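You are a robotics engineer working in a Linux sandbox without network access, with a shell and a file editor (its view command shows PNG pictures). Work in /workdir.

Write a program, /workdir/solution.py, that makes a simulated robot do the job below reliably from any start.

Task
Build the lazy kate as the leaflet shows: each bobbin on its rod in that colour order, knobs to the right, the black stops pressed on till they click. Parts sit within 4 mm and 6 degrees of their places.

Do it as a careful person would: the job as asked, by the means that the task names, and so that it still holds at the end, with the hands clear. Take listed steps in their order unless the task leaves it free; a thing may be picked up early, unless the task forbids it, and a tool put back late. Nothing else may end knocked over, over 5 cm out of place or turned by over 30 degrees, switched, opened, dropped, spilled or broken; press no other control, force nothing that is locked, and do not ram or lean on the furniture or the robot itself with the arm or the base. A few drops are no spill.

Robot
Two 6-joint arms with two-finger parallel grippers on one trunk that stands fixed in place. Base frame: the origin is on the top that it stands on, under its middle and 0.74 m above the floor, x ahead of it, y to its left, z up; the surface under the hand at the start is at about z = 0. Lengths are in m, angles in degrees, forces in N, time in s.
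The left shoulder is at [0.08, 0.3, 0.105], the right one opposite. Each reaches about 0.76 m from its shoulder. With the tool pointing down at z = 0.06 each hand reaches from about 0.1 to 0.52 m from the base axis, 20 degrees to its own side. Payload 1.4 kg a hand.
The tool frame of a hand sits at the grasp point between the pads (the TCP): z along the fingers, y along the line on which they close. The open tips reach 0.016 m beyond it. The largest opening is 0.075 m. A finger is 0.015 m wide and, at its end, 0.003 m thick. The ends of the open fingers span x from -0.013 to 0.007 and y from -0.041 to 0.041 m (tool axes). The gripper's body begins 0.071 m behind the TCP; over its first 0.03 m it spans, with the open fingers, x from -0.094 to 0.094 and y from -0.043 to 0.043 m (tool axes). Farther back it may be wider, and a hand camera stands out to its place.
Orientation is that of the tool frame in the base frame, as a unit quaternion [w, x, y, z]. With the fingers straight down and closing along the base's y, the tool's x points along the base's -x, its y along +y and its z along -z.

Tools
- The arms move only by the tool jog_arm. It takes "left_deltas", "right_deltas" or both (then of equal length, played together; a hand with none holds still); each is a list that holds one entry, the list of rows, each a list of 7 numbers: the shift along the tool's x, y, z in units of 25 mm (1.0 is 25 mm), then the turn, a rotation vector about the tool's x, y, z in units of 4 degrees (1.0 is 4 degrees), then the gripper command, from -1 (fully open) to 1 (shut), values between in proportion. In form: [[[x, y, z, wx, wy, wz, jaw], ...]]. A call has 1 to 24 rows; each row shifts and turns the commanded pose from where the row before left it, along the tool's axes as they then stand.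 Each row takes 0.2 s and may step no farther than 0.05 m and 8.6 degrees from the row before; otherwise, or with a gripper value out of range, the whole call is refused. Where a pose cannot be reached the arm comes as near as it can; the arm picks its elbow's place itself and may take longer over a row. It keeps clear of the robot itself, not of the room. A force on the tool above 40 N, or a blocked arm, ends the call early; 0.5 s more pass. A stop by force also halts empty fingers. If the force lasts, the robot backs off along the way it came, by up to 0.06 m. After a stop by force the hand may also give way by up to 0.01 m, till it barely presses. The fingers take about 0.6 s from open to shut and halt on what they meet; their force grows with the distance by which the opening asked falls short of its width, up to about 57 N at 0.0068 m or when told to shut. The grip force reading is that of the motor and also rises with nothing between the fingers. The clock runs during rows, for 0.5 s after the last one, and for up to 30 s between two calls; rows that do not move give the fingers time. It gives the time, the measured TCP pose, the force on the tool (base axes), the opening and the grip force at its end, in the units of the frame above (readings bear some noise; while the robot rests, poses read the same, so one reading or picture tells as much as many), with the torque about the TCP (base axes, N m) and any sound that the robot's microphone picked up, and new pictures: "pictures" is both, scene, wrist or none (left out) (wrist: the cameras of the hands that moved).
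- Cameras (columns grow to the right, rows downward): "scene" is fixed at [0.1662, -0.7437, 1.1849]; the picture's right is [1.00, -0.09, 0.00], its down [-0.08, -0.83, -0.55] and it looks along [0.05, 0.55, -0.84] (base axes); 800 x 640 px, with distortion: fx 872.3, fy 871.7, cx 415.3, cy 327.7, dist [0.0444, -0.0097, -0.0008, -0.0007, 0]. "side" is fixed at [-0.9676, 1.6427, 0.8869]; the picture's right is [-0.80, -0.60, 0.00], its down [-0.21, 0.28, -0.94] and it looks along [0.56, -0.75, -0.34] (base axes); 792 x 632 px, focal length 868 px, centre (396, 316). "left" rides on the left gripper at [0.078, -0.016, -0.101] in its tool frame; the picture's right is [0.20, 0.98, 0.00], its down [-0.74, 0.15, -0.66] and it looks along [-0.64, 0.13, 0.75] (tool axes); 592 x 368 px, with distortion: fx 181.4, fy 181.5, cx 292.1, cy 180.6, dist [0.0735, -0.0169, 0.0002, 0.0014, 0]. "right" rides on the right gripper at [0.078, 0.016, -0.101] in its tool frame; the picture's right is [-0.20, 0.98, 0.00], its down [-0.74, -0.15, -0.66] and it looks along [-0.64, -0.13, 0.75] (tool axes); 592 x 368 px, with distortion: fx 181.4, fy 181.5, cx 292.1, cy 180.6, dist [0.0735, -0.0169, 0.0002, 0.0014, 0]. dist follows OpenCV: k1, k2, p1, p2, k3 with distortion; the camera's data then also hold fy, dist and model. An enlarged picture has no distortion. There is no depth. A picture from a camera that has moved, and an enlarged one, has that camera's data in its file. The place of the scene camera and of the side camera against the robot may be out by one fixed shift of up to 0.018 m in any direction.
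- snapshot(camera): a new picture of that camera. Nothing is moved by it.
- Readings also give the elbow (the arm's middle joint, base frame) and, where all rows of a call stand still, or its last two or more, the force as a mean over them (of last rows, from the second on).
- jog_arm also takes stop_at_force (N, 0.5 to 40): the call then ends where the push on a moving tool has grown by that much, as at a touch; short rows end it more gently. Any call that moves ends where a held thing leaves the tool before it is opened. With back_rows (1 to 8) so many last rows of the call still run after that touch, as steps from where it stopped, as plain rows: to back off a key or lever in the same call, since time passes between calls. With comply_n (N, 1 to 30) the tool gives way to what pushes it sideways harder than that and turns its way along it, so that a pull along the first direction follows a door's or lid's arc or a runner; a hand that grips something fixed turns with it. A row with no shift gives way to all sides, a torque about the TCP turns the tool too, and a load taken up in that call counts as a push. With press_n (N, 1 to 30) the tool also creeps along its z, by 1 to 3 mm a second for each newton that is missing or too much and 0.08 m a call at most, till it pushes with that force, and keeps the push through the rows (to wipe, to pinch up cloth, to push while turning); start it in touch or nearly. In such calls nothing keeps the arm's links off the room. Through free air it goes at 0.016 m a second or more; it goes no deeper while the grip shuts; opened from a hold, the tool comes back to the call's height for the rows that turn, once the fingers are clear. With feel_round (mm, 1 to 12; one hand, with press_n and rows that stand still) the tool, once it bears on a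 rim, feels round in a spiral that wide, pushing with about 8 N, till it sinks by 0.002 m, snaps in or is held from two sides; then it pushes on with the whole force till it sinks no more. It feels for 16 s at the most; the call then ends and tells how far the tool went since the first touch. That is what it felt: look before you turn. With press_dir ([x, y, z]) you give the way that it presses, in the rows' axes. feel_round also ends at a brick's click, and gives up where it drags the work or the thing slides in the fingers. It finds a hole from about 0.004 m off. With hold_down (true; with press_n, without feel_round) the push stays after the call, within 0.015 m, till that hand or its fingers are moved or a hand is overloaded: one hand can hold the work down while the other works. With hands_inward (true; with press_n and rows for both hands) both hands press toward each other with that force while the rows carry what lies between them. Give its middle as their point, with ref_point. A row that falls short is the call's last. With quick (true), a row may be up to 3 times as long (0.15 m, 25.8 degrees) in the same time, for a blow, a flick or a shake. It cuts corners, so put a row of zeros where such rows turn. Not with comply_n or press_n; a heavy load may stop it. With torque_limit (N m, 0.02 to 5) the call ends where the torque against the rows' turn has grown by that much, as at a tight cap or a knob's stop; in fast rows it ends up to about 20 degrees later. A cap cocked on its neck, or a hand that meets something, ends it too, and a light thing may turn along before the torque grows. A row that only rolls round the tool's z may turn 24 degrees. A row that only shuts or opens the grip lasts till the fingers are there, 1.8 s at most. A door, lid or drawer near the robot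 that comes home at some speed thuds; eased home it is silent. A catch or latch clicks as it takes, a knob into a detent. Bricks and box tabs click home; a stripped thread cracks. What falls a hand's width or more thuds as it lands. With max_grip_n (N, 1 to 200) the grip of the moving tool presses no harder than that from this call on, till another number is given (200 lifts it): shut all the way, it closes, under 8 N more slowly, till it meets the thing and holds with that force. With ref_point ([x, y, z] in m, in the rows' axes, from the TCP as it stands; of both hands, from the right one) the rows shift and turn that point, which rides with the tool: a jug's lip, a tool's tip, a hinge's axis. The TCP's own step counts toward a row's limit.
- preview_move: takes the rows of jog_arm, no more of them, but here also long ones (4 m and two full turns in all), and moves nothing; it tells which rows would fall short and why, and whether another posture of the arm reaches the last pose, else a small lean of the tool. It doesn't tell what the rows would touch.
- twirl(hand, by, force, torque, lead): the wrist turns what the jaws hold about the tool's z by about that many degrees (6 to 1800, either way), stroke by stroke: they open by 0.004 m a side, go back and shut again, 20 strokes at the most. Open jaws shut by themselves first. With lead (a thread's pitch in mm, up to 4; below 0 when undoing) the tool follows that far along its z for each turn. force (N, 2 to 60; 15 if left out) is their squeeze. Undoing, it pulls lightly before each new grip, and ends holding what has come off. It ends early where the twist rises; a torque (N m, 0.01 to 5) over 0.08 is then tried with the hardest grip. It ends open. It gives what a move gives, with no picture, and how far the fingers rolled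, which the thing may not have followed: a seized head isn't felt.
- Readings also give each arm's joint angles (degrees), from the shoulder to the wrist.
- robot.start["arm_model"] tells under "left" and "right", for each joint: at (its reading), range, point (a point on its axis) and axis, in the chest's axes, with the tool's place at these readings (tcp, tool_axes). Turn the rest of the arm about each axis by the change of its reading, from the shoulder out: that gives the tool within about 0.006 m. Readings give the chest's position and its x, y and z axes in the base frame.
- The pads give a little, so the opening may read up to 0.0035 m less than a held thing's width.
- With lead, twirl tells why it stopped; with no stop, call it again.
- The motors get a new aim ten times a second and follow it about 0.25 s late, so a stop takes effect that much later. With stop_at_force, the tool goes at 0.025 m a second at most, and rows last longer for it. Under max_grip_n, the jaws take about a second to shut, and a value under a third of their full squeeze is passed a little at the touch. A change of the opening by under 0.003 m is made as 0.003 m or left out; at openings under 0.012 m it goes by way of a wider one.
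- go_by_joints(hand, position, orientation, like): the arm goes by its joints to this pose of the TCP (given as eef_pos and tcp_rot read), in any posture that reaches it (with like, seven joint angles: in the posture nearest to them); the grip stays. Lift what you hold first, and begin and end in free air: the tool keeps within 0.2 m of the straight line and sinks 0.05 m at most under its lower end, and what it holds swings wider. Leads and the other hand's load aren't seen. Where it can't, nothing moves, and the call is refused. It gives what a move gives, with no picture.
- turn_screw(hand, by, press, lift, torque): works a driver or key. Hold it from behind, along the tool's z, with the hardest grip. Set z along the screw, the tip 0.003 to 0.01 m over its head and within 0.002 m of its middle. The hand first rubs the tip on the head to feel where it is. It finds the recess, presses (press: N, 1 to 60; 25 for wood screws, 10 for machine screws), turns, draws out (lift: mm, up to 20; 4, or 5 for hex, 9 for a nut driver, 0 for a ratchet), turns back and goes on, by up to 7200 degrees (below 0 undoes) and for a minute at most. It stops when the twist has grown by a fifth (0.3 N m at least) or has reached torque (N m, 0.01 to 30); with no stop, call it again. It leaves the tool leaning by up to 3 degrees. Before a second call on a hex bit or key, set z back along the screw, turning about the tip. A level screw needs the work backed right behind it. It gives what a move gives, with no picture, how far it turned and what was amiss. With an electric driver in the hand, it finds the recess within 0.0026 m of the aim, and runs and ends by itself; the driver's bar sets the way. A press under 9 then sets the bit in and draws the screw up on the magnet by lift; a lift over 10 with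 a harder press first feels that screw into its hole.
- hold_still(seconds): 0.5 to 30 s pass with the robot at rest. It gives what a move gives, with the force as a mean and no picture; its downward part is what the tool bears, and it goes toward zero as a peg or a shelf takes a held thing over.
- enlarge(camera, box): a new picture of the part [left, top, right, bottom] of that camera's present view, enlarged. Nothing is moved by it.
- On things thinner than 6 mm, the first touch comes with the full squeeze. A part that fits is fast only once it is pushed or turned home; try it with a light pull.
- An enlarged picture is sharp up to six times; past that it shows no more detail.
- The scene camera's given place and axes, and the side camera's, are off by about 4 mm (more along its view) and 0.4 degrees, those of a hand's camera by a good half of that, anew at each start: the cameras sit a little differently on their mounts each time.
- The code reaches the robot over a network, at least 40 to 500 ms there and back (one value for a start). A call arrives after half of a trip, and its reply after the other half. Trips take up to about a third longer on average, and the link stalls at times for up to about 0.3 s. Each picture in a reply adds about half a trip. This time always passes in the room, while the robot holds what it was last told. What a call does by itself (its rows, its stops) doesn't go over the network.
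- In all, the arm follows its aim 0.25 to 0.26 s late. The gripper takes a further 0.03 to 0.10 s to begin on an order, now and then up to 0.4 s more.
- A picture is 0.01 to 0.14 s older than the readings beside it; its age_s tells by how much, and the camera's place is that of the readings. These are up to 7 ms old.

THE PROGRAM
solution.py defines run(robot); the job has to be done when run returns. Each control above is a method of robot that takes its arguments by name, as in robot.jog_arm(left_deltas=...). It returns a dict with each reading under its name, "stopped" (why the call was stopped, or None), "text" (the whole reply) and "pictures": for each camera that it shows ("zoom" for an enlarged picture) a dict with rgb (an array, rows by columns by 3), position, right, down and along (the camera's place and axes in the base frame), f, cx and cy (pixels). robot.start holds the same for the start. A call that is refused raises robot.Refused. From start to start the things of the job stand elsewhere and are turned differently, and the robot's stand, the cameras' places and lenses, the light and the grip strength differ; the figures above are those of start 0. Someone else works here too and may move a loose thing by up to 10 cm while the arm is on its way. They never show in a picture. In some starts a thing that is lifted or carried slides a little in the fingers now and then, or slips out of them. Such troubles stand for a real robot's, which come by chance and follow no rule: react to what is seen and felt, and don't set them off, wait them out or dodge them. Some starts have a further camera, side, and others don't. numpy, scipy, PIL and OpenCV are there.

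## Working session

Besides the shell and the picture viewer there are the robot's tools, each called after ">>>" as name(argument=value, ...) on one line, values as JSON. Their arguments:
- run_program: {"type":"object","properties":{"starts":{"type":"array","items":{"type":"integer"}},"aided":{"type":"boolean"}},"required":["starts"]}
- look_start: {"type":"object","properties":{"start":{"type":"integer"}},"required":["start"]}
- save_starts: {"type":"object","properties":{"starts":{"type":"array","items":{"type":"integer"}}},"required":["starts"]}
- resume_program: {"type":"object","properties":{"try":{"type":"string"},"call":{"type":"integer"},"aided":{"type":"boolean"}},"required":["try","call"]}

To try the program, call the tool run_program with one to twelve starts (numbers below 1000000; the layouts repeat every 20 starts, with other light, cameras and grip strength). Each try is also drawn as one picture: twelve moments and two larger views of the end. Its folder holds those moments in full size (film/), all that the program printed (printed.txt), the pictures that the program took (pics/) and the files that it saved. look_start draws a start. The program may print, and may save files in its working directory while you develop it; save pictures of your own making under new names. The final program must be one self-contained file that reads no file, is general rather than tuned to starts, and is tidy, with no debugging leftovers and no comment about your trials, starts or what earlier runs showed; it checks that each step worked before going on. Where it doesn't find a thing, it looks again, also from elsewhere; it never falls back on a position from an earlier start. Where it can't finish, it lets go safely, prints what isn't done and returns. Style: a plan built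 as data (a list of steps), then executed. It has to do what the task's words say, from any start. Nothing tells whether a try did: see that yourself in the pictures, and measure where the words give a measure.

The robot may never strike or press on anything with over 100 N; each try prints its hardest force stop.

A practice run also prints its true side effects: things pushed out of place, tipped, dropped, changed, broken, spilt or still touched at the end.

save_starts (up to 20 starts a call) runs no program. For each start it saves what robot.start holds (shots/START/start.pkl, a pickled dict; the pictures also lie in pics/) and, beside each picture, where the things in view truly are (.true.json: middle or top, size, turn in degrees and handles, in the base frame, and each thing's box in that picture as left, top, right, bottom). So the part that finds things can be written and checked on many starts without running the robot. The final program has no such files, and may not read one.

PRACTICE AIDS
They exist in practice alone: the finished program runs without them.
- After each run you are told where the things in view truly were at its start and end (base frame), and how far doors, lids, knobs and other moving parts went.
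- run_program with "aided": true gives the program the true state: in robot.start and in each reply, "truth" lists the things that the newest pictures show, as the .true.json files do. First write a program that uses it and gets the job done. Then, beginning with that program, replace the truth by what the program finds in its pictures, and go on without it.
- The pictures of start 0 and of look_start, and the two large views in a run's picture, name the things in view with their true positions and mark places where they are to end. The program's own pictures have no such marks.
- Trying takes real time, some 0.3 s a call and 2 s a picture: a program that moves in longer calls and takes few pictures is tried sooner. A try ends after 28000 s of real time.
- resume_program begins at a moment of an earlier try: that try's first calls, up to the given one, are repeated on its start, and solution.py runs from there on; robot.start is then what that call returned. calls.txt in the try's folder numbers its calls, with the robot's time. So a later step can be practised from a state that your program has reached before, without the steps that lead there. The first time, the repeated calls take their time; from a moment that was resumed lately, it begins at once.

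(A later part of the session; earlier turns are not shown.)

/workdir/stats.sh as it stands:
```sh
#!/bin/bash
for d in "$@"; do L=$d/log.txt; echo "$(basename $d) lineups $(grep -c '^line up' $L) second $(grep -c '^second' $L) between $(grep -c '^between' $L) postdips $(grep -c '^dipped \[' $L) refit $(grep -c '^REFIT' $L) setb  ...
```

>>> run_program(starts=[0,9,1,10,14,13,2,3,5,6,7,8], aided=true)

```text
start 0: the program ran to its end; ended at 631 s after 442 calls; force stops 0; side effects: none; picture: runs/017_start0/film.png
truly, at the start (base frame, m): kate side board middle [0.317, 0.34, 0.039], turned -90.0 degrees; kate side board middle [0.317, 0.4, 0.039], turned -90.0 degrees; red plying bobbin middle [0.411, 0.17, 0.035], turned 0.0 degrees; bobbin rod middle [0.242, -0.308, 0.027], turned -178.0 degrees; yellow plying bobbin middle [0.231, 0.17, 0.035], turned 0.0 degrees; bobbin rod middle [0.317, -0.308, 0.027], turned -178.0 degrees; teal plying bobbin middle [0.321, 0.17, 0.035], turned 0.0 degrees; bobbin rod middle [0.392, -0.308, 0.027], turned -178.0 degrees; yarn guide post middle [0.407, 0.27, 0.054], turned -90.0 degrees; rod stop middle [0.219, 0.27, 0.019], turned 0.0 degrees; rod stop middle [0.274, 0.27, 0.019], turned 0.0 degrees; rod stop middle [0.329, 0.27, 0.019], turned 0.0 degrees; cream napkin middle [0.327, -0.542, 0.022], its own corners [[0.408, -0.472, 0.001], [0.369, -0.593, 0.001], [0.342, -0.657, 0.001], [0.297, -0.487, 0.045]], 24% lying open; lazy kate leaflet middle [0.605, -0.069, 0.133], turned -84.0 degrees; yellow t-shirt middle [0.286, 0.58, 0.032], its own corners (two of the hem, then the upper outer ends) [[0.29, 0.501, 0.001], [0.282, 0.573, 0.001], [0.384, 0.629, 0.001], [0.209, 0.525, 0.001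]], the middle of its top edge [0.308, 0.664, 0.005], 20% lying open; lazy kate base middle [0.315, 0.005, 0.018], turned -90.0 degrees
truly, at the end (base frame, m): kate side board middle [0.326, -0.045, 0.047], turned -90.0 degrees; kate side board middle [0.326, 0.056, 0.047], turned -90.0 degrees; red plying bobbin middle [0.258, 0.007, 0.057], turned -1.0 degrees; bobbin rod middle [0.394, 0.0, 0.059], turned 180.0 degrees; yellow plying bobbin middle [0.325, 0.006, 0.057], turned -1.0 degrees; bobbin rod middle [0.326, 0.0, 0.059], turned 180.0 degrees; teal plying bobbin middle [0.393, 0.005, 0.057], turned -1.0 degrees; bobbin rod middle [0.258, 0.001, 0.059], turned 180.0 degrees; yarn guide post middle [0.207, 0.006, 0.056], turned -89.0 degrees; rod stop middle [0.258, 0.075, 0.059], turned 0.0 degrees; rod stop middle [0.326, 0.074, 0.059], turned 0.0 degrees; rod stop middle [0.394, 0.074, 0.059], turned 0.0 degrees; lazy kate base middle [0.314, 0.005, 0.018], turned -90.0 degrees; lazy kate kit board middle [0.317, 0.005, 0.014], turned -90.0 degrees; lazy kate leaflet middle [0.605, -0.069, 0.133], turned -84.0 degrees; cream napkin middle [0.327, -0.542, 0.022], its own corners [[0.408, -0.472, 0.001], [0.369, -0.593, 0.001], [0.342, -0.657, 0.001], [0.297, -0.487, 0.045]], 24% lying open
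built

start 9: the program ran to its end; ended at 627 s after 386 calls; force stops 0; side effects: none; picture: runs/017_start9/film.png
truly, at the start (base frame, m): kate side board middle [0.317, 0.44, 0.039], turned -90.0 degrees; kate side board middle [0.317, 0.5, 0.039], turned -90.0 degrees; red plying bobbin middle [0.411, 0.27, 0.035], turned 0.0 degrees; bobbin rod middle [0.242, -0.208, 0.027], turned -178.0 degrees; yellow plying bobbin middle [0.231, 0.27, 0.035], turned 0.0 degrees; bobbin rod middle [0.317, -0.208, 0.027], turned -178.0 degrees; teal plying bobbin middle [0.321, 0.27, 0.035], turned 0.0 degrees; bobbin rod middle [0.392, -0.208, 0.027], turned -178.0 degrees; yarn guide post middle [0.407, 0.37, 0.054], turned -90.0 degrees; rod stop middle [0.219, 0.37, 0.019], turned 0.0 degrees; rod stop middle [0.274, 0.37, 0.019], turned 0.0 degrees; rod stop middle [0.329, 0.37, 0.019], turned 0.0 degrees; cream napkin middle [0.327, -0.442, 0.022], its own corners [[0.408, -0.372, 0.001], [0.369, -0.493, 0.001], [0.342, -0.557, 0.001], [0.297, -0.387, 0.045]], 24% lying open; lazy kate base middle [0.315, 0.105, 0.018], turned -90.0 degrees; lazy kate kit board middle [0.317, 0.105, 0.014], turned -90.0 degrees; lazy kate leaflet middle [0.615, 0.065, 0.133], turned -101.0 degrees
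truly, at the end (base frame, m): kate side board middle [0.325, 0.054, 0.047], turned -90.0 degrees; kate side board middle [0.326, 0.156, 0.047], turned -90.0 degrees; red plying bobbin middle [0.258, 0.107, 0.057], turned 0.0 degrees; bobbin rod middle [0.394, 0.1, 0.059], turned -1.0 degrees; yellow plying bobbin middle [0.326, 0.105, 0.057], turned 179.0 degrees; bobbin rod middle [0.325, 0.099, 0.059], turned 179.0 degrees; teal plying bobbin middle [0.394, 0.105, 0.057], turned -1.0 degrees; bobbin rod middle [0.257, 0.101, 0.059], turned 179.0 degrees; yarn guide post middle [0.407, 0.37, 0.054], turned -90.0 degrees; rod stop middle [0.218, 0.37, 0.019], turned 2.0 degrees; rod stop middle [0.285, 0.351, 0.019], turned -3.0 degrees; rod stop middle [0.394, 0.174, 0.059], turned 0.0 degrees; lazy kate base middle [0.314, 0.105, 0.018], turned -90.0 degrees; lazy kate kit board middle [0.317, 0.105, 0.014], turned -90.0 degrees; cream napkin middle [0.327, -0.442, 0.022], its own corners [[0.408, -0.372, 0.001], [0.369, -0.493, 0.001], [0.342, -0.557, 0.001], [0.297, -0.387, 0.045]], 24% lying open; lazy kate leaflet middle [0.615, 0.065, 0.133], turned -101.0 degrees
start the far rod: the far rod slipped from the fingers
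thread the yellow bobbin: the yellow bobbin slipped from the fingers
press the middle stop on: the middle stop slipped from the fingers
press the middle stop on: the left hand didn't get to its goal
press the middle stop on: the left hand didn't get to its goal
press the middle stop on: the left hand didn't get to its goal
press the middle stop on: the left hand didn't get to its goal
NOT DONE from press the middle stop on

start 1: the program ran to its end; ended at 695 s after 436 calls; force stops 0; side effects: none; picture: runs/017_start1/film.png
truly, at the start (base frame, m): kate side board middle [0.267, 0.29, 0.039], turned -90.0 degrees; kate side board middle [0.267, 0.35, 0.039], turned -90.0 degrees; red plying bobbin middle [0.361, 0.12, 0.035], turned 0.0 degrees; bobbin rod middle [0.192, -0.358, 0.027], turned -178.0 degrees; yellow plying bobbin middle [0.181, 0.12, 0.035], turned 0.0 degrees; bobbin rod middle [0.267, -0.358, 0.027], turned -178.0 degrees; teal plying bobbin middle [0.271, 0.12, 0.035], turned 0.0 degrees; bobbin rod middle [0.342, -0.358, 0.027], turned -178.0 degrees; yarn guide post middle [0.357, 0.22, 0.054], turned -90.0 degrees; rod stop middle [0.169, 0.22, 0.019], turned 0.0 degrees; rod stop middle [0.224, 0.22, 0.019], turned 0.0 degrees; rod stop middle [0.279, 0.22, 0.019], turned 0.0 degrees; lazy kate leaflet middle [0.561, -0.104, 0.133], turned -84.0 degrees; yellow t-shirt middle [0.236, 0.53, 0.032], its own corners (two of the hem, then the upper outer ends) [[0.24, 0.451, 0.001], [0.232, 0.523, 0.001], [0.334, 0.579, 0.001], [0.159, 0.475, 0.001]], the middle of its top edge [0.258, 0.614, 0.005], 20% lying open; lazy kate base middle [0.265, -0.045, 0.018], turned -90.0 degrees; lazy kate kit board middle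 [0.267, -0.045, 0.014], turned -90.0 degrees
truly, at the end (base frame, m): kate side board middle [0.275, -0.096, 0.047], turned -90.0 degrees; kate side board middle [0.276, 0.007, 0.047], turned -90.0 degrees; red plying bobbin middle [0.207, -0.044, 0.057], turned 179.0 degrees; bobbin rod middle [0.343, -0.051, 0.059], turned 179.0 degrees; yellow plying bobbin middle [0.275, -0.046, 0.057], turned -1.0 degrees; bobbin rod middle [0.275, -0.051, 0.059], turned -1.0 degrees; teal plying bobbin middle [0.344, -0.045, 0.057], turned -1.0 degrees; bobbin rod middle [0.207, -0.05, 0.059], turned 179.0 degrees; yarn guide post middle [0.157, -0.044, 0.056], turned -89.0 degrees; rod stop middle [0.208, 0.024, 0.059], turned -1.0 degrees; rod stop middle [0.276, 0.023, 0.059], turned -1.0 degrees; rod stop middle [0.344, 0.023, 0.059], turned -1.0 degrees; lazy kate base middle [0.264, -0.045, 0.018], turned -90.0 degrees; lazy kate kit board middle [0.267, -0.045, 0.014], turned -90.0 degrees; lazy kate leaflet middle [0.561, -0.104, 0.133], turned -84.0 degrees; cream napkin middle [0.277, -0.592, 0.022], its own corners [[0.358, -0.522, 0.001], [0.319, -0.643, 0.001], [0.292, -0.707, 0.001], [0.247, -0.537, 0.045]], 24% lying open
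thread the teal bobbin: the teal bobbin slipped from the fingers
built

start 10: the program ran to its end; ended at 708 s after 479 calls; force stops 0; side effects: none; picture: runs/017_start10/film.png
truly, at the start (base frame, m): kate side board middle [0.317, 0.29, 0.039], turned -90.0 degrees; kate side board middle [0.317, 0.35, 0.039], turned -90.0 degrees; red plying bobbin middle [0.411, 0.12, 0.035], turned 0.0 degrees; bobbin rod middle [0.242, -0.358, 0.027], turned -178.0 degrees; yellow plying bobbin middle [0.231, 0.12, 0.035], turned 0.0 degrees; bobbin rod middle [0.317, -0.358, 0.027], turned -178.0 degrees; teal plying bobbin middle [0.321, 0.12, 0.035], turned 0.0 degrees; bobbin rod middle [0.392, -0.358, 0.027], turned -178.0 degrees; yarn guide post middle [0.407, 0.22, 0.054], turned -90.0 degrees; rod stop middle [0.219, 0.22, 0.019], turned 0.0 degrees; rod stop middle [0.274, 0.22, 0.019], turned 0.0 degrees; rod stop middle [0.329, 0.22, 0.019], turned 0.0 degrees; yellow t-shirt middle [0.286, 0.53, 0.032], its own corners (two of the hem, then the upper outer ends) [[0.29, 0.451, 0.001], [0.282, 0.523, 0.001], [0.384, 0.579, 0.001], [0.209, 0.475, 0.001]], the middle of its top edge [0.308, 0.614, 0.005], 20% lying open; lazy kate base middle [0.315, -0.045, 0.018], turned -90.0 degrees; lazy kate leaflet middle [0.585, -0.071, 0.133], turned -91.0 degrees; lazy kate kit board middle [0.317, -0.045, 0.014], turned -90.0 degrees
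truly, at the end (base frame, m): kate side board middle [0.328, -0.094, 0.047], turned -89.0 degrees; kate side board middle [0.326, 0.008, 0.047], turned -89.0 degrees; red plying bobbin middle [0.259, -0.043, 0.057], turned 0.0 degrees; bobbin rod middle [0.395, -0.047, 0.059], turned -179.0 degrees; yellow plying bobbin middle [0.328, -0.042, 0.057], turned 0.0 degrees; bobbin rod middle [0.327, -0.048, 0.059], turned -179.0 degrees; teal plying bobbin middle [0.396, -0.041, 0.057], turned 1.0 degrees; bobbin rod middle [0.259, -0.048, 0.059], turned -179.0 degrees; yarn guide post middle [0.208, -0.044, 0.056], turned -84.0 degrees; rod stop middle [0.259, 0.026, 0.059], turned 1.0 degrees; rod stop middle [0.327, 0.026, 0.059], turned 1.0 degrees; rod stop middle [0.394, 0.027, 0.059], turned 1.0 degrees; lazy kate base middle [0.315, -0.043, 0.018], turned -89.0 degrees; lazy kate kit board middle [0.317, -0.045, 0.014], turned -90.0 degrees; lazy kate leaflet middle [0.585, -0.071, 0.133], turned -91.0 degrees; cream napkin middle [0.327, -0.592, 0.022], its own corners [[0.408, -0.522, 0.001], [0.369, -0.643, 0.001], [0.342, -0.707, 0.001], [0.297, -0.537, 0.045]], 24% lying open
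press the far stop on: the far stop didn't click
built

start 14: the program ran to its end; ended at 633 s after 460 calls; force stops 0; side effects: none; picture: runs/017_start14/film.png
truly, at the start (base frame, m): kate side board middle [0.317, 0.24, 0.039], turned -90.0 degrees; kate side board middle [0.317, 0.3, 0.039], turned -90.0 degrees; red plying bobbin middle [0.411, 0.07, 0.035], turned 0.0 degrees; bobbin rod middle [0.242, -0.408, 0.027], turned -178.0 degrees; yellow plying bobbin middle [0.231, 0.07, 0.035], turned 0.0 degrees; bobbin rod middle [0.317, -0.408, 0.027], turned -178.0 degrees; teal plying bobbin middle [0.321, 0.07, 0.035], turned 0.0 degrees; bobbin rod middle [0.392, -0.408, 0.027], turned -178.0 degrees; yarn guide post middle [0.407, 0.17, 0.054], turned -90.0 degrees; rod stop middle [0.219, 0.17, 0.019], turned 0.0 degrees; rod stop middle [0.274, 0.17, 0.019], turned 0.0 degrees; rod stop middle [0.329, 0.17, 0.019], turned 0.0 degrees; yellow t-shirt middle [0.286, 0.48, 0.032], its own corners (two of the hem, then the upper outer ends) [[0.29, 0.401, 0.001], [0.282, 0.473, 0.001], [0.384, 0.529, 0.001], [0.209, 0.425, 0.001]], the middle of its top edge [0.308, 0.564, 0.005], 20% lying open; lazy kate leaflet middle [0.581, -0.136, 0.133], turned -89.0 degrees; lazy kate base middle [0.315, -0.095, 0.018], turned -90.0 degrees; lazy kate kit board middle [0.317, -0.095, 0.014], turned -90.0 degrees
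truly, at the end (base frame, m): kate side board middle [0.327, -0.145, 0.047], turned -90.0 degrees; kate side board middle [0.327, -0.043, 0.047], turned -90.0 degrees; red plying bobbin middle [0.259, -0.093, 0.057], turned 0.0 degrees; bobbin rod middle [0.395, -0.101, 0.059], turned 180.0 degrees; yellow plying bobbin middle [0.327, -0.093, 0.057], turned -1.0 degrees; bobbin rod middle [0.327, -0.099, 0.059], turned 179.0 degrees; teal plying bobbin middle [0.395, -0.095, 0.057], turned 0.0 degrees; bobbin rod middle [0.259, -0.099, 0.059], turned 180.0 degrees; yarn guide post middle [0.208, -0.094, 0.056], turned -90.0 degrees; rod stop middle [0.259, -0.025, 0.059], turned 0.0 degrees; rod stop middle [0.327, -0.025, 0.059], turned -1.0 degrees; rod stop middle [0.395, -0.027, 0.059], turned 0.0 degrees; lazy kate base middle [0.314, -0.094, 0.018], turned -90.0 degrees; lazy kate kit board middle [0.317, -0.095, 0.014], turned -90.0 degrees; lazy kate leaflet middle [0.581, -0.136, 0.133], turned -89.0 degrees; cream napkin middle [0.327, -0.642, 0.022], its own corners [[0.408, -0.572, 0.001], [0.369, -0.693, 0.001], [0.342, -0.757, 0.001], [0.297, -0.587, 0.045]], 24% lying open
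built

start 13: the program ran to its end; ended at 518 s after 230 calls; force stops 0; side effects: none; picture: runs/017_start13/film.png
truly, at the start (base frame, m): kate side board middle [0.317, 0.39, 0.039], turned -90.0 degrees; kate side board middle [0.317, 0.45, 0.039], turned -90.0 degrees; red plying bobbin middle [0.411, 0.22, 0.035], turned 0.0 degrees; bobbin rod middle [0.242, -0.258, 0.027], turned -178.0 degrees; yellow plying bobbin middle [0.231, 0.22, 0.035], turned 0.0 degrees; bobbin rod middle [0.317, -0.258, 0.027], turned -178.0 degrees; teal plying bobbin middle [0.321, 0.22, 0.035], turned 0.0 degrees; bobbin rod middle [0.392, -0.258, 0.027], turned -178.0 degrees; yarn guide post middle [0.407, 0.32, 0.054], turned -90.0 degrees; rod stop middle [0.219, 0.32, 0.019], turned 0.0 degrees; rod stop middle [0.274, 0.32, 0.019], turned 0.0 degrees; rod stop middle [0.329, 0.32, 0.019], turned 0.0 degrees; cream napkin middle [0.327, -0.492, 0.022], its own corners [[0.408, -0.422, 0.001], [0.369, -0.543, 0.001], [0.342, -0.607, 0.001], [0.297, -0.437, 0.045]], 24% lying open; lazy kate base middle [0.315, 0.055, 0.018], turned -90.0 degrees; lazy kate kit board middle [0.317, 0.055, 0.014], turned -90.0 degrees; lazy kate leaflet middle [0.587, 0.052, 0.133], turned -93.0 degrees
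truly, at the end (base frame, m): kate side board middle [0.327, 0.004, 0.047], turned -90.0 degrees; kate side board middle [0.268, 0.103, 0.059], turned -90.0 degrees; red plying bobbin middle [0.411, 0.22, 0.035], turned 0.0 degrees; bobbin rod middle [0.24, -0.258, 0.027], turned 179.0 degrees; yellow plying bobbin middle [0.231, 0.22, 0.035], turned 0.0 degrees; bobbin rod middle [0.315, -0.258, 0.027], turned 179.0 degrees; teal plying bobbin middle [0.321, 0.22, 0.035], turned 0.0 degrees; bobbin rod middle [0.39, -0.258, 0.027], turned 179.0 degrees; yarn guide post middle [0.407, 0.32, 0.054], turned -90.0 degrees; rod stop middle [0.219, 0.32, 0.019], turned 1.0 degrees; rod stop middle [0.274, 0.32, 0.019], turned 1.0 degrees; rod stop middle [0.329, 0.32, 0.019], turned 1.0 degrees; lazy kate base middle [0.315, 0.055, 0.018], turned -90.0 degrees; lazy kate kit board middle [0.317, 0.055, 0.014], turned -90.0 degrees; lazy kate leaflet middle [0.587, 0.052, 0.133], turned -93.0 degrees; cream napkin middle [0.327, -0.492, 0.022], its own corners [[0.408, -0.422, 0.001], [0.369, -0.543, 0.001], [0.342, -0.607, 0.001], [0.297, -0.437, 0.045]], 24% lying open
stand the left board in its slot: the left board didn't find its slot
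stand the left board in its slot: the left board isn't seen where the fingers should have it
stand the left board in its slot: the left board isn't seen where the fingers should have it
stand the left board in its slot: the left board didn't find its slot
stand the left board in its slot: the left board isn't seen where the fingers should have it
NOT DONE from stand the left board in its slot

start 2: the program ran to its end; ended at 696 s after 435 calls; force stops 0; side effects: none; picture: runs/017_start2/film.png
truly, at the start (base frame, m): kate side board middle [0.317, 0.34, 0.039], turned -90.0 degrees; kate side board middle [0.317, 0.4, 0.039], turned -90.0 degrees; red plying bobbin middle [0.411, 0.17, 0.035], turned 0.0 degrees; bobbin rod middle [0.242, -0.308, 0.027], turned -178.0 degrees; yellow plying bobbin middle [0.231, 0.17, 0.035], turned 0.0 degrees; bobbin rod middle [0.317, -0.308, 0.027], turned -178.0 degrees; teal plying bobbin middle [0.321, 0.17, 0.035], turned 0.0 degrees; bobbin rod middle [0.392, -0.308, 0.027], turned -178.0 degrees; yarn guide post middle [0.407, 0.27, 0.054], turned -90.0 degrees; rod stop middle [0.219, 0.27, 0.019], turned 0.0 degrees; rod stop middle [0.274, 0.27, 0.019], turned 0.0 degrees; rod stop middle [0.329, 0.27, 0.019], turned 0.0 degrees; cream napkin middle [0.327, -0.542, 0.022], its own corners [[0.408, -0.472, 0.001], [0.369, -0.593, 0.001], [0.342, -0.657, 0.001], [0.297, -0.487, 0.045]], 24% lying open; yellow t-shirt middle [0.286, 0.58, 0.032], its own corners (two of the hem, then the upper outer ends) [[0.29, 0.501, 0.001], [0.282, 0.573, 0.001], [0.384, 0.629, 0.001], [0.209, 0.525, 0.001]], the middle of its top edge [0.308, 0.664, 0.005], 20% lying open; lazy kate base middle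 [0.315, 0.005, 0.018], turned -90.0 degrees; lazy kate kit board middle [0.317, 0.005, 0.014], turned -90.0 degrees
truly, at the end (base frame, m): kate side board middle [0.327, -0.046, 0.047], turned -90.0 degrees; kate side board middle [0.327, 0.056, 0.047], turned -90.0 degrees; red plying bobbin middle [0.259, 0.006, 0.057], turned 0.0 degrees; bobbin rod middle [0.396, -0.001, 0.059], turned -180.0 degrees; yellow plying bobbin middle [0.327, 0.005, 0.057], turned -1.0 degrees; bobbin rod middle [0.327, -0.001, 0.059], turned 180.0 degrees; teal plying bobbin middle [0.395, 0.005, 0.057], turned 0.0 degrees; bobbin rod middle [0.259, -0.001, 0.059], turned 180.0 degrees; yarn guide post middle [0.208, 0.006, 0.056], turned -89.0 degrees; rod stop middle [0.26, 0.073, 0.059], turned 0.0 degrees; rod stop middle [0.328, 0.073, 0.059], turned 0.0 degrees; rod stop middle [0.395, 0.073, 0.059], turned 0.0 degrees; lazy kate base middle [0.315, 0.005, 0.018], turned -90.0 degrees; lazy kate kit board middle [0.317, 0.005, 0.014], turned -90.0 degrees; cream napkin middle [0.327, -0.542, 0.022], its own corners [[0.408, -0.472, 0.001], [0.369, -0.593, 0.001], [0.342, -0.657, 0.001], [0.297, -0.487, 0.045]], 24% lying open; lazy kate leaflet middle [0.616, -0.02, 0.133], turned -91.0 degrees
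built

start 3: the program ran to its end; ended at 768 s after 518 calls; force stops 0; side effects: none; picture: runs/017_start3/film.png
truly, at the start (base frame, m): kate side board middle [0.267, 0.29, 0.039], turned -90.0 degrees; kate side board middle [0.267, 0.35, 0.039], turned -90.0 degrees; red plying bobbin middle [0.361, 0.12, 0.035], turned 0.0 degrees; bobbin rod middle [0.192, -0.358, 0.027], turned -178.0 degrees; yellow plying bobbin middle [0.181, 0.12, 0.035], turned 0.0 degrees; bobbin rod middle [0.267, -0.358, 0.027], turned -178.0 degrees; teal plying bobbin middle [0.271, 0.12, 0.035], turned 0.0 degrees; bobbin rod middle [0.342, -0.358, 0.027], turned -178.0 degrees; yarn guide post middle [0.357, 0.22, 0.054], turned -90.0 degrees; rod stop middle [0.169, 0.22, 0.019], turned 0.0 degrees; rod stop middle [0.224, 0.22, 0.019], turned 0.0 degrees; rod stop middle [0.279, 0.22, 0.019], turned 0.0 degrees; lazy kate leaflet middle [0.545, -0.043, 0.133], turned -94.0 degrees; yellow t-shirt middle [0.236, 0.53, 0.032], its own corners (two of the hem, then the upper outer ends) [[0.24, 0.451, 0.001], [0.232, 0.523, 0.001], [0.334, 0.579, 0.001], [0.159, 0.475, 0.001]], the middle of its top edge [0.258, 0.614, 0.005], 20% lying open; lazy kate base middle [0.265, -0.045, 0.018], turned -90.0 degrees; lazy kate kit board middle [0.267, -0.045, 0.014], turned -90.0 degrees
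truly, at the end (base frame, m): kate side board middle [0.278, -0.095, 0.047], turned -90.0 degrees; kate side board middle [0.277, 0.006, 0.047], turned -90.0 degrees; red plying bobbin middle [0.21, -0.043, 0.057], turned 0.0 degrees; bobbin rod middle [0.346, -0.05, 0.059], turned -180.0 degrees; yellow plying bobbin middle [0.278, -0.043, 0.057], turned 0.0 degrees; bobbin rod middle [0.278, -0.049, 0.059], turned 180.0 degrees; teal plying bobbin middle [0.346, -0.044, 0.057], turned 0.0 degrees; bobbin rod middle [0.21, -0.049, 0.059], turned -180.0 degrees; yarn guide post middle [0.159, -0.044, 0.056], turned -85.0 degrees; rod stop middle [0.21, 0.025, 0.059], turned 0.0 degrees; rod stop middle [0.278, 0.025, 0.059], turned 0.0 degrees; rod stop middle [0.345, 0.024, 0.059], turned 0.0 degrees; lazy kate base middle [0.265, -0.045, 0.018], turned -90.0 degrees; lazy kate kit board middle [0.267, -0.045, 0.014], turned -90.0 degrees; cream napkin middle [0.277, -0.592, 0.022], its own corners [[0.358, -0.522, 0.001], [0.319, -0.643, 0.001], [0.292, -0.707, 0.001], [0.247, -0.537, 0.045]], 24% lying open; lazy kate leaflet middle [0.545, -0.043, 0.133], turned -94.0 degrees
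plant the guide post: the post isn't seen where the fingers should have it
plant the guide post: the post isn't seen where the fingers should have it
built

start 5: the program ran to its end; ended at 637 s after 435 calls; force stops 0; side effects: none; picture: runs/017_start5/film.png
truly, at the start (base frame, m): kate side board middle [0.317, 0.34, 0.039], turned -90.0 degrees; kate side board middle [0.317, 0.4, 0.039], turned -90.0 degrees; red plying bobbin middle [0.411, 0.17, 0.035], turned 0.0 degrees; bobbin rod middle [0.242, -0.308, 0.027], turned -178.0 degrees; yellow plying bobbin middle [0.231, 0.17, 0.035], turned 0.0 degrees; bobbin rod middle [0.317, -0.308, 0.027], turned -178.0 degrees; teal plying bobbin middle [0.321, 0.17, 0.035], turned 0.0 degrees; bobbin rod middle [0.392, -0.308, 0.027], turned -178.0 degrees; yarn guide post middle [0.407, 0.27, 0.054], turned -90.0 degrees; rod stop middle [0.219, 0.27, 0.019], turned 0.0 degrees; rod stop middle [0.274, 0.27, 0.019], turned 0.0 degrees; rod stop middle [0.329, 0.27, 0.019], turned 0.0 degrees; cream napkin middle [0.327, -0.542, 0.022], its own corners [[0.408, -0.472, 0.001], [0.369, -0.593, 0.001], [0.342, -0.657, 0.001], [0.297, -0.487, 0.045]], 24% lying open; yellow t-shirt middle [0.286, 0.58, 0.032], its own corners (two of the hem, then the upper outer ends) [[0.29, 0.501, 0.001], [0.282, 0.573, 0.001], [0.384, 0.629, 0.001], [0.209, 0.525, 0.001]], the middle of its top edge [0.308, 0.664, 0.005], 20% lying open; lazy kate base middle [0.315, 0.005, 0.018], turned -90.0 degrees; lazy kate kit board middle [0.317, 0.005, 0.014], turned -90.0 degrees
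truly, at the end (base frame, m): kate side board middle [0.326, -0.045, 0.047], turned -90.0 degrees; kate side board middle [0.327, 0.056, 0.047], turned -90.0 degrees; red plying bobbin middle [0.258, 0.007, 0.057], turned 0.0 degrees; bobbin rod middle [0.394, 0.001, 0.059], turned 180.0 degrees; yellow plying bobbin middle [0.326, 0.007, 0.057], turned -1.0 degrees; bobbin rod middle [0.326, 0.001, 0.059], turned 179.0 degrees; teal plying bobbin middle [0.394, 0.007, 0.057], turned 0.0 degrees; bobbin rod middle [0.259, 0.001, 0.059], turned 180.0 degrees; yarn guide post middle [0.208, 0.005, 0.056], turned -91.0 degrees; rod stop middle [0.259, 0.075, 0.059], turned 0.0 degrees; rod stop middle [0.327, 0.075, 0.059], turned -1.0 degrees; rod stop middle [0.394, 0.075, 0.059], turned 0.0 degrees; lazy kate base middle [0.315, 0.005, 0.018], turned -90.0 degrees; lazy kate kit board middle [0.317, 0.005, 0.014], turned -90.0 degrees; cream napkin middle [0.327, -0.542, 0.022], its own corners [[0.408, -0.472, 0.001], [0.369, -0.593, 0.001], [0.342, -0.657, 0.001], [0.297, -0.487, 0.045]], 24% lying open; yellow t-shirt middle [0.286, 0.58, 0.032], its own corners (two of the hem, then the upper outer ends) [[0.29, 0.501, 0.001], [0.282, 0.573, 0.001], [0.384, 0.629, 0.001], [0.209, 0.525, 0.001]], the middle of its top edge [0.308, 0.664, 0.005], 20% lying open
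built

start 6: the program ran to its end; ended at 677 s after 446 calls; force stops 0; side effects: none; picture: runs/017_start6/film.png
truly, at the start (base frame, m): kate side board middle [0.267, 0.29, 0.039], turned -90.0 degrees; kate side board middle [0.267, 0.35, 0.039], turned -90.0 degrees; red plying bobbin middle [0.361, 0.12, 0.035], turned 0.0 degrees; bobbin rod middle [0.192, -0.358, 0.027], turned -178.0 degrees; yellow plying bobbin middle [0.181, 0.12, 0.035], turned 0.0 degrees; bobbin rod middle [0.267, -0.358, 0.027], turned -178.0 degrees; teal plying bobbin middle [0.271, 0.12, 0.035], turned 0.0 degrees; bobbin rod middle [0.342, -0.358, 0.027], turned -178.0 degrees; yarn guide post middle [0.357, 0.22, 0.054], turned -90.0 degrees; rod stop middle [0.169, 0.22, 0.019], turned 0.0 degrees; rod stop middle [0.224, 0.22, 0.019], turned 0.0 degrees; rod stop middle [0.279, 0.22, 0.019], turned 0.0 degrees; lazy kate leaflet middle [0.535, -0.134, 0.133], turned -92.0 degrees; yellow t-shirt middle [0.236, 0.53, 0.032], its own corners (two of the hem, then the upper outer ends) [[0.24, 0.451, 0.001], [0.232, 0.523, 0.001], [0.334, 0.579, 0.001], [0.159, 0.475, 0.001]], the middle of its top edge [0.258, 0.614, 0.005], 20% lying open; lazy kate base middle [0.265, -0.045, 0.018], turned -90.0 degrees; lazy kate kit board middle [0.267, -0.045, 0.014], turned -90.0 degrees
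truly, at the end (base frame, m): kate side board middle [0.276, -0.094, 0.047], turned -90.0 degrees; kate side board middle [0.276, 0.008, 0.047], turned -90.0 degrees; red plying bobbin middle [0.208, -0.042, 0.057], turned 0.0 degrees; bobbin rod middle [0.344, -0.049, 0.059], turned -180.0 degrees; yellow plying bobbin middle [0.277, -0.044, 0.057], turned 0.0 degrees; bobbin rod middle [0.277, -0.049, 0.059], turned -180.0 degrees; teal plying bobbin middle [0.344, -0.043, 0.057], turned 0.0 degrees; bobbin rod middle [0.208, -0.05, 0.059], turned -180.0 degrees; yarn guide post middle [0.158, -0.043, 0.056], turned -90.0 degrees; rod stop middle [0.208, 0.024, 0.059], turned 0.0 degrees; rod stop middle [0.276, 0.025, 0.059], turned 0.0 degrees; rod stop middle [0.344, 0.025, 0.059], turned 0.0 degrees; lazy kate base middle [0.265, -0.043, 0.018], turned -90.0 degrees; lazy kate kit board middle [0.267, -0.045, 0.014], turned -90.0 degrees; lazy kate leaflet middle [0.535, -0.134, 0.133], turned -92.0 degrees; cream napkin middle [0.277, -0.592, 0.022], its own corners [[0.358, -0.522, 0.001], [0.319, -0.643, 0.001], [0.292, -0.707, 0.001], [0.247, -0.537, 0.045]], 24% lying open
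built

start 7: the program ran to its end; ended at 640 s after 431 calls; force stops 0; side effects: none; picture: runs/017_start7/film.png
truly, at the start (base frame, m): kate side board middle [0.317, 0.34, 0.039], turned -90.0 degrees; kate side board middle [0.317, 0.4, 0.039], turned -90.0 degrees; red plying bobbin middle [0.411, 0.17, 0.035], turned 0.0 degrees; bobbin rod middle [0.242, -0.308, 0.027], turned -178.0 degrees; yellow plying bobbin middle [0.231, 0.17, 0.035], turned 0.0 degrees; bobbin rod middle [0.317, -0.308, 0.027], turned -178.0 degrees; teal plying bobbin middle [0.321, 0.17, 0.035], turned 0.0 degrees; bobbin rod middle [0.392, -0.308, 0.027], turned -178.0 degrees; yarn guide post middle [0.407, 0.27, 0.054], turned -90.0 degrees; rod stop middle [0.219, 0.27, 0.019], turned 0.0 degrees; rod stop middle [0.274, 0.27, 0.019], turned 0.0 degrees; rod stop middle [0.329, 0.27, 0.019], turned 0.0 degrees; cream napkin middle [0.327, -0.542, 0.022], its own corners [[0.408, -0.472, 0.001], [0.369, -0.593, 0.001], [0.342, -0.657, 0.001], [0.297, -0.487, 0.045]], 24% lying open; lazy kate leaflet middle [0.595, -0.071, 0.133], turned -91.0 degrees; yellow t-shirt middle [0.286, 0.58, 0.032], its own corners (two of the hem, then the upper outer ends) [[0.29, 0.501, 0.001], [0.282, 0.573, 0.001], [0.384, 0.629, 0.001], [0.209, 0.525, 0.001]], the middle of its top edge [0.308, 0.664, 0.005], 20% lying open; lazy kate base middle [0.315, 0.005, 0.018], turned -90.0 degrees
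truly, at the end (base frame, m): kate side board middle [0.327, -0.046, 0.047], turned -90.0 degrees; kate side board middle [0.327, 0.056, 0.047], turned -90.0 degrees; red plying bobbin middle [0.26, 0.006, 0.057], turned 0.0 degrees; bobbin rod middle [0.395, -0.001, 0.059], turned -180.0 degrees; yellow plying bobbin middle [0.327, 0.005, 0.057], turned 0.0 degrees; bobbin rod middle [0.327, 0.0, 0.059], turned -180.0 degrees; teal plying bobbin middle [0.395, 0.005, 0.057], turned 0.0 degrees; bobbin rod middle [0.26, -0.001, 0.059], turned -180.0 degrees; yarn guide post middle [0.208, 0.005, 0.056], turned -91.0 degrees; rod stop middle [0.259, 0.073, 0.059], turned 0.0 degrees; rod stop middle [0.327, 0.074, 0.059], turned 0.0 degrees; rod stop middle [0.395, 0.073, 0.059], turned 0.0 degrees; lazy kate base middle [0.315, 0.005, 0.018], turned -90.0 degrees; lazy kate kit board middle [0.317, 0.005, 0.014], turned -90.0 degrees; lazy kate leaflet middle [0.595, -0.071, 0.133], turned -91.0 degrees; cream napkin middle [0.327, -0.542, 0.022], its own corners [[0.408, -0.472, 0.001], [0.369, -0.593, 0.001], [0.342, -0.657, 0.001], [0.297, -0.487, 0.045]], 24% lying open
built

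start 8: the program ran to its end; ended at 641 s after 457 calls; force stops 0; side effects: none; picture: runs/017_start8/film.png
truly, at the start (base frame, m): kate side board middle [0.317, 0.34, 0.039], turned -90.0 degrees; kate side board middle [0.317, 0.4, 0.039], turned -90.0 degrees; red plying bobbin middle [0.411, 0.17, 0.035], turned 0.0 degrees; bobbin rod middle [0.242, -0.308, 0.027], turned -178.0 degrees; yellow plying bobbin middle [0.231, 0.17, 0.035], turned 0.0 degrees; bobbin rod middle [0.317, -0.308, 0.027], turned -178.0 degrees; teal plying bobbin middle [0.321, 0.17, 0.035], turned 0.0 degrees; bobbin rod middle [0.392, -0.308, 0.027], turned -178.0 degrees; yarn guide post middle [0.407, 0.27, 0.054], turned -90.0 degrees; rod stop middle [0.219, 0.27, 0.019], turned 0.0 degrees; rod stop middle [0.274, 0.27, 0.019], turned 0.0 degrees; rod stop middle [0.329, 0.27, 0.019], turned 0.0 degrees; cream napkin middle [0.327, -0.542, 0.022], its own corners [[0.408, -0.472, 0.001], [0.369, -0.593, 0.001], [0.342, -0.657, 0.001], [0.297, -0.487, 0.045]], 24% lying open; yellow t-shirt middle [0.286, 0.58, 0.032], its own corners (two of the hem, then the upper outer ends) [[0.29, 0.501, 0.001], [0.282, 0.573, 0.001], [0.384, 0.629, 0.001], [0.209, 0.525, 0.001]], the middle of its top edge [0.308, 0.664, 0.005], 20% lying open; lazy kate base middle [0.315, 0.005, 0.018], turned -90.0 degrees; lazy kate kit board middle [0.317, 0.005, 0.014], turned -90.0 degrees
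truly, at the end (base frame, m): kate side board middle [0.327, -0.045, 0.047], turned -90.0 degrees; kate side board middle [0.327, 0.057, 0.047], turned -90.0 degrees; red plying bobbin middle [0.26, 0.005, 0.057], turned 0.0 degrees; bobbin rod middle [0.395, 0.0, 0.059], turned -180.0 degrees; yellow plying bobbin middle [0.327, 0.006, 0.057], turned 0.0 degrees; bobbin rod middle [0.327, 0.0, 0.059], turned -180.0 degrees; teal plying bobbin middle [0.395, 0.006, 0.057], turned 0.0 degrees; bobbin rod middle [0.26, -0.001, 0.059], turned 180.0 degrees; yarn guide post middle [0.208, 0.006, 0.056], turned -92.0 degrees; rod stop middle [0.26, 0.073, 0.059], turned 0.0 degrees; rod stop middle [0.327, 0.074, 0.059], turned 0.0 degrees; rod stop middle [0.395, 0.074, 0.059], turned 0.0 degrees; lazy kate base middle [0.315, 0.006, 0.018], turned -90.0 degrees; lazy kate kit board middle [0.317, 0.005, 0.014], turned -90.0 degrees; lazy kate leaflet middle [0.598, -0.033, 0.133], turned -84.0 degrees; cream napkin middle [0.327, -0.542, 0.022], its own corners [[0.408, -0.472, 0.001], [0.369, -0.593, 0.001], [0.342, -0.657, 0.001], [0.297, -0.487, 0.045]], 24% lying open
built
```

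```bash
cd /workdir; for s in 0 9 1 10 14 13 2 3 5 6 7 8; do echo "== $s"; grep -n "WHICH\|MISCHIEF\|SETBACK\|^search\|LOST" runs/017_start$s/log.txt | sed -e 's/  */ /g; s/array//g; s/np.float64//g' | cut -c1-170; done; ./stats.sh runs/017_*; grep -h "^started" runs/017_*/log.txt | cut -c1-28 | paste - - - - -
```

```text
== 0
1:WHICH 18
== 9
1:WHICH 9
183:MISCHIEF drop far rod [ 377.5 -127.1 64.4]
186:SETBACK start the far rod the far rod slipped from the fingers
187:LOST far rod [ 388. -115.9 69.9] False
193:search far rod right [(([ 400.5, -129.4, 19. ]), -166), (([ 385.5, -129.4, 19. ]), 146)]
197:search far rod scene [(([ 306.6, -110.1, 19. ]), -23), (([354.6, 33.9, 39. ]), 157)]
307:MISCHIEF drop yellow bobbin [222.1 272.7 59. ]
310:SETBACK thread the yellow bobbin the yellow bobbin slipped from the fingers
311:LOST yellow bobbin [317.1 112.6 115.3] False
317:search yellow bobbin left []
320:search yellow bobbin scene [(([217.8, 256.4, 34.4]), 165), (([220.8, 256.4, 35. ]), 0)]
499:MISCHIEF drop middle stop [276.5 353.8 57.7]
502:SETBACK press the middle stop on the middle stop slipped from the fingers
503:LOST middle stop [317.2 218.8 66.9] False
509:search middle stop left [(([315.9, 222.9, 19. ]), 90), (([330.9, 222.9, 19. ]), 90)]
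513:search middle stop scene [(([266.3, 343.9, 19. ]), 105), (([266.3, 343.9, 18.5]), -135)]
516:SETBACK press the middle stop on the left hand didn't get to its goal
519:SETBACK press the middle stop on the left hand didn't get to its goal
522:SETBACK press the middle stop on the left hand didn't get to its goal
525:SETBACK press the middle stop on the left hand didn't get to its goal
== 1
1:WHICH 1
175:MISCHIEF drop teal bobbin [305.3 74.6 135. ]
178:SETBACK thread the teal bobbin the teal bobbin slipped from the fingers
179:LOST teal bobbin [347.6 -32.4 115.2] False
186:search teal bobbin left [(([362.7, -41.2, 55. ]), 2)]
189:search teal bobbin scene [(([329.3, 78.4, 34.4]), 46), (([344.3, 63.4, 55. ]), 46)]
194:search teal bobbin left [(([309.1, 76. , 35. ]), -173), (([316.6, 79. , 55. ]), 67)]
== 10
1:WHICH 18
478:SETBACK press the far stop on the far stop didn't click
== 14
1:WHICH 18
== 13
1:WHICH 13
93:MISCHIEF moved left board [280.9 445.1 39.2]
202:SETBACK stand the left board in its slot the left board didn't find its slot
241:SETBACK stand the left board in its slot the left board isn't seen where the fingers should have it
363:SETBACK stand the left board in its slot the left board isn't seen where the fingers should have it
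487:SETBACK stand the left board in its slot the left board didn't find its slot
540:SETBACK stand the left board in its slot the left board isn't seen where the fingers should have it
== 2
1:WHICH 18
== 3
1:WHICH 18
602:SETBACK plant the guide post the post isn't seen where the fingers should have it
666:SETBACK plant the guide post the post isn't seen where the fingers should have it
== 5
1:WHICH 5
== 6
1:WHICH 18
== 7
1:WHICH 18
== 8
1:WHICH 18
017_start0 lineups 26 second 3 between 3 postdips 2 refit 1 setb 0 short 0 heard  3 heard: snap  Fmax 21
017_start1 lineups 21 second 3 between 3 postdips 2 refit 6 setb 1 short 0 heard  3 heard: snap 1 heard: thud  Fmax 25
017_start10 lineups 31 second 3 between 3 postdips 2 refit 1 setb 1 short 0 heard  3 heard: snap  Fmax 19
017_start13 lineups 18 second 0 between 0 postdips 0 refit 0 setb 5 short 0 heard  Fmax 11
017_start14 lineups 27 second 3 between 3 postdips 1 refit 5 setb 0 short 0 heard  3 heard: snap  Fmax 20
017_start2 lineups 25 second 3 between 3 postdips 1 refit 2 setb 0 short 0 heard  3 heard: snap  Fmax 21
017_start3 lineups 37 second 3 between 3 postdips 7 refit 4 setb 2 short 0 heard  3 heard: snap  Fmax 19
017_start5 lineups 25 second 3 between 3 postdips 1 refit 2 setb 0 short 0 heard  3 heard: snap  Fmax 20
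017_start6 lineups 24 second 3 between 3 postdips 1 refit 5 setb 0 short 0 heard  3 heard: snap  Fmax 20
017_start7 lineups 22 second 3 between 3 postdips 2 refit 0 setb 0 short 0 heard  3 heard: snap  Fmax 19
017_start8 lineups 26 second 3 between 3 postdips 2 refit 3 setb 0 short 0 heard  3 heard: snap  Fmax 20
017_start9 lineups 18 second 3 between 3 postdips 0 refit 3 setb 7 short 8 heard  1 heard: snap  Fmax 18
started [ -1.1 -48.9   1.3] 	started [ -0.8 -48.2   1.4] 	started [  0.1 -48.3   0.9] 	started [ -0.6 -48.1   1.4] 	started [  0.  -48.3   0.7] 
started [ -1.6 -49.2   0.8] 	started [ -0.8 -51.1   1.4] 	started [ -1.  -48.3   2.6] 	started [ -1.  -49.5  -0.5] 	started [ -0.1 -48.2   2.1] 
started [  0.2 -49.9   0.3] 	started [ -1.  -50.8  -0.2] 	started [  0.5 -49.5   1.5] 	started [ -0.3 -48.8   1.2] 	started [ -1.1 -47.8   0.1] 
started [  0.3 -48.7  -1.4] 	started [ -0.3 -47.8   0.3] 	started [ -0.9 -47.8   0.2] 	started [ -0.2 -48.1   1.5] 	started [  0.2 -49.3   0.4] 
started [ -0.6 -47.9   2.5] 	started [ -0.1 -48.5   2.2] 	started [ -2.7 -53.9  -1.6] 	started [ -0.5 -49.7   0.7] 	started [ -1.2 -48.4   0.4] 
started [ -1.3 -50.5   1.9] 	started [  0.2 -49.5   0.7] 	started [ -1.1 -50.6   1.2] 	started [  0.4 -49.4   0.9] 	started [ -0.5 -50.5   2.4] 
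started [ -0.5 -47.4   0.9] 	started [ -1.1 -47.5   0.9] 	started [ -0.8 -49.1   0.4] 	started [ -0.6 -48.1  -0.1] 	
```

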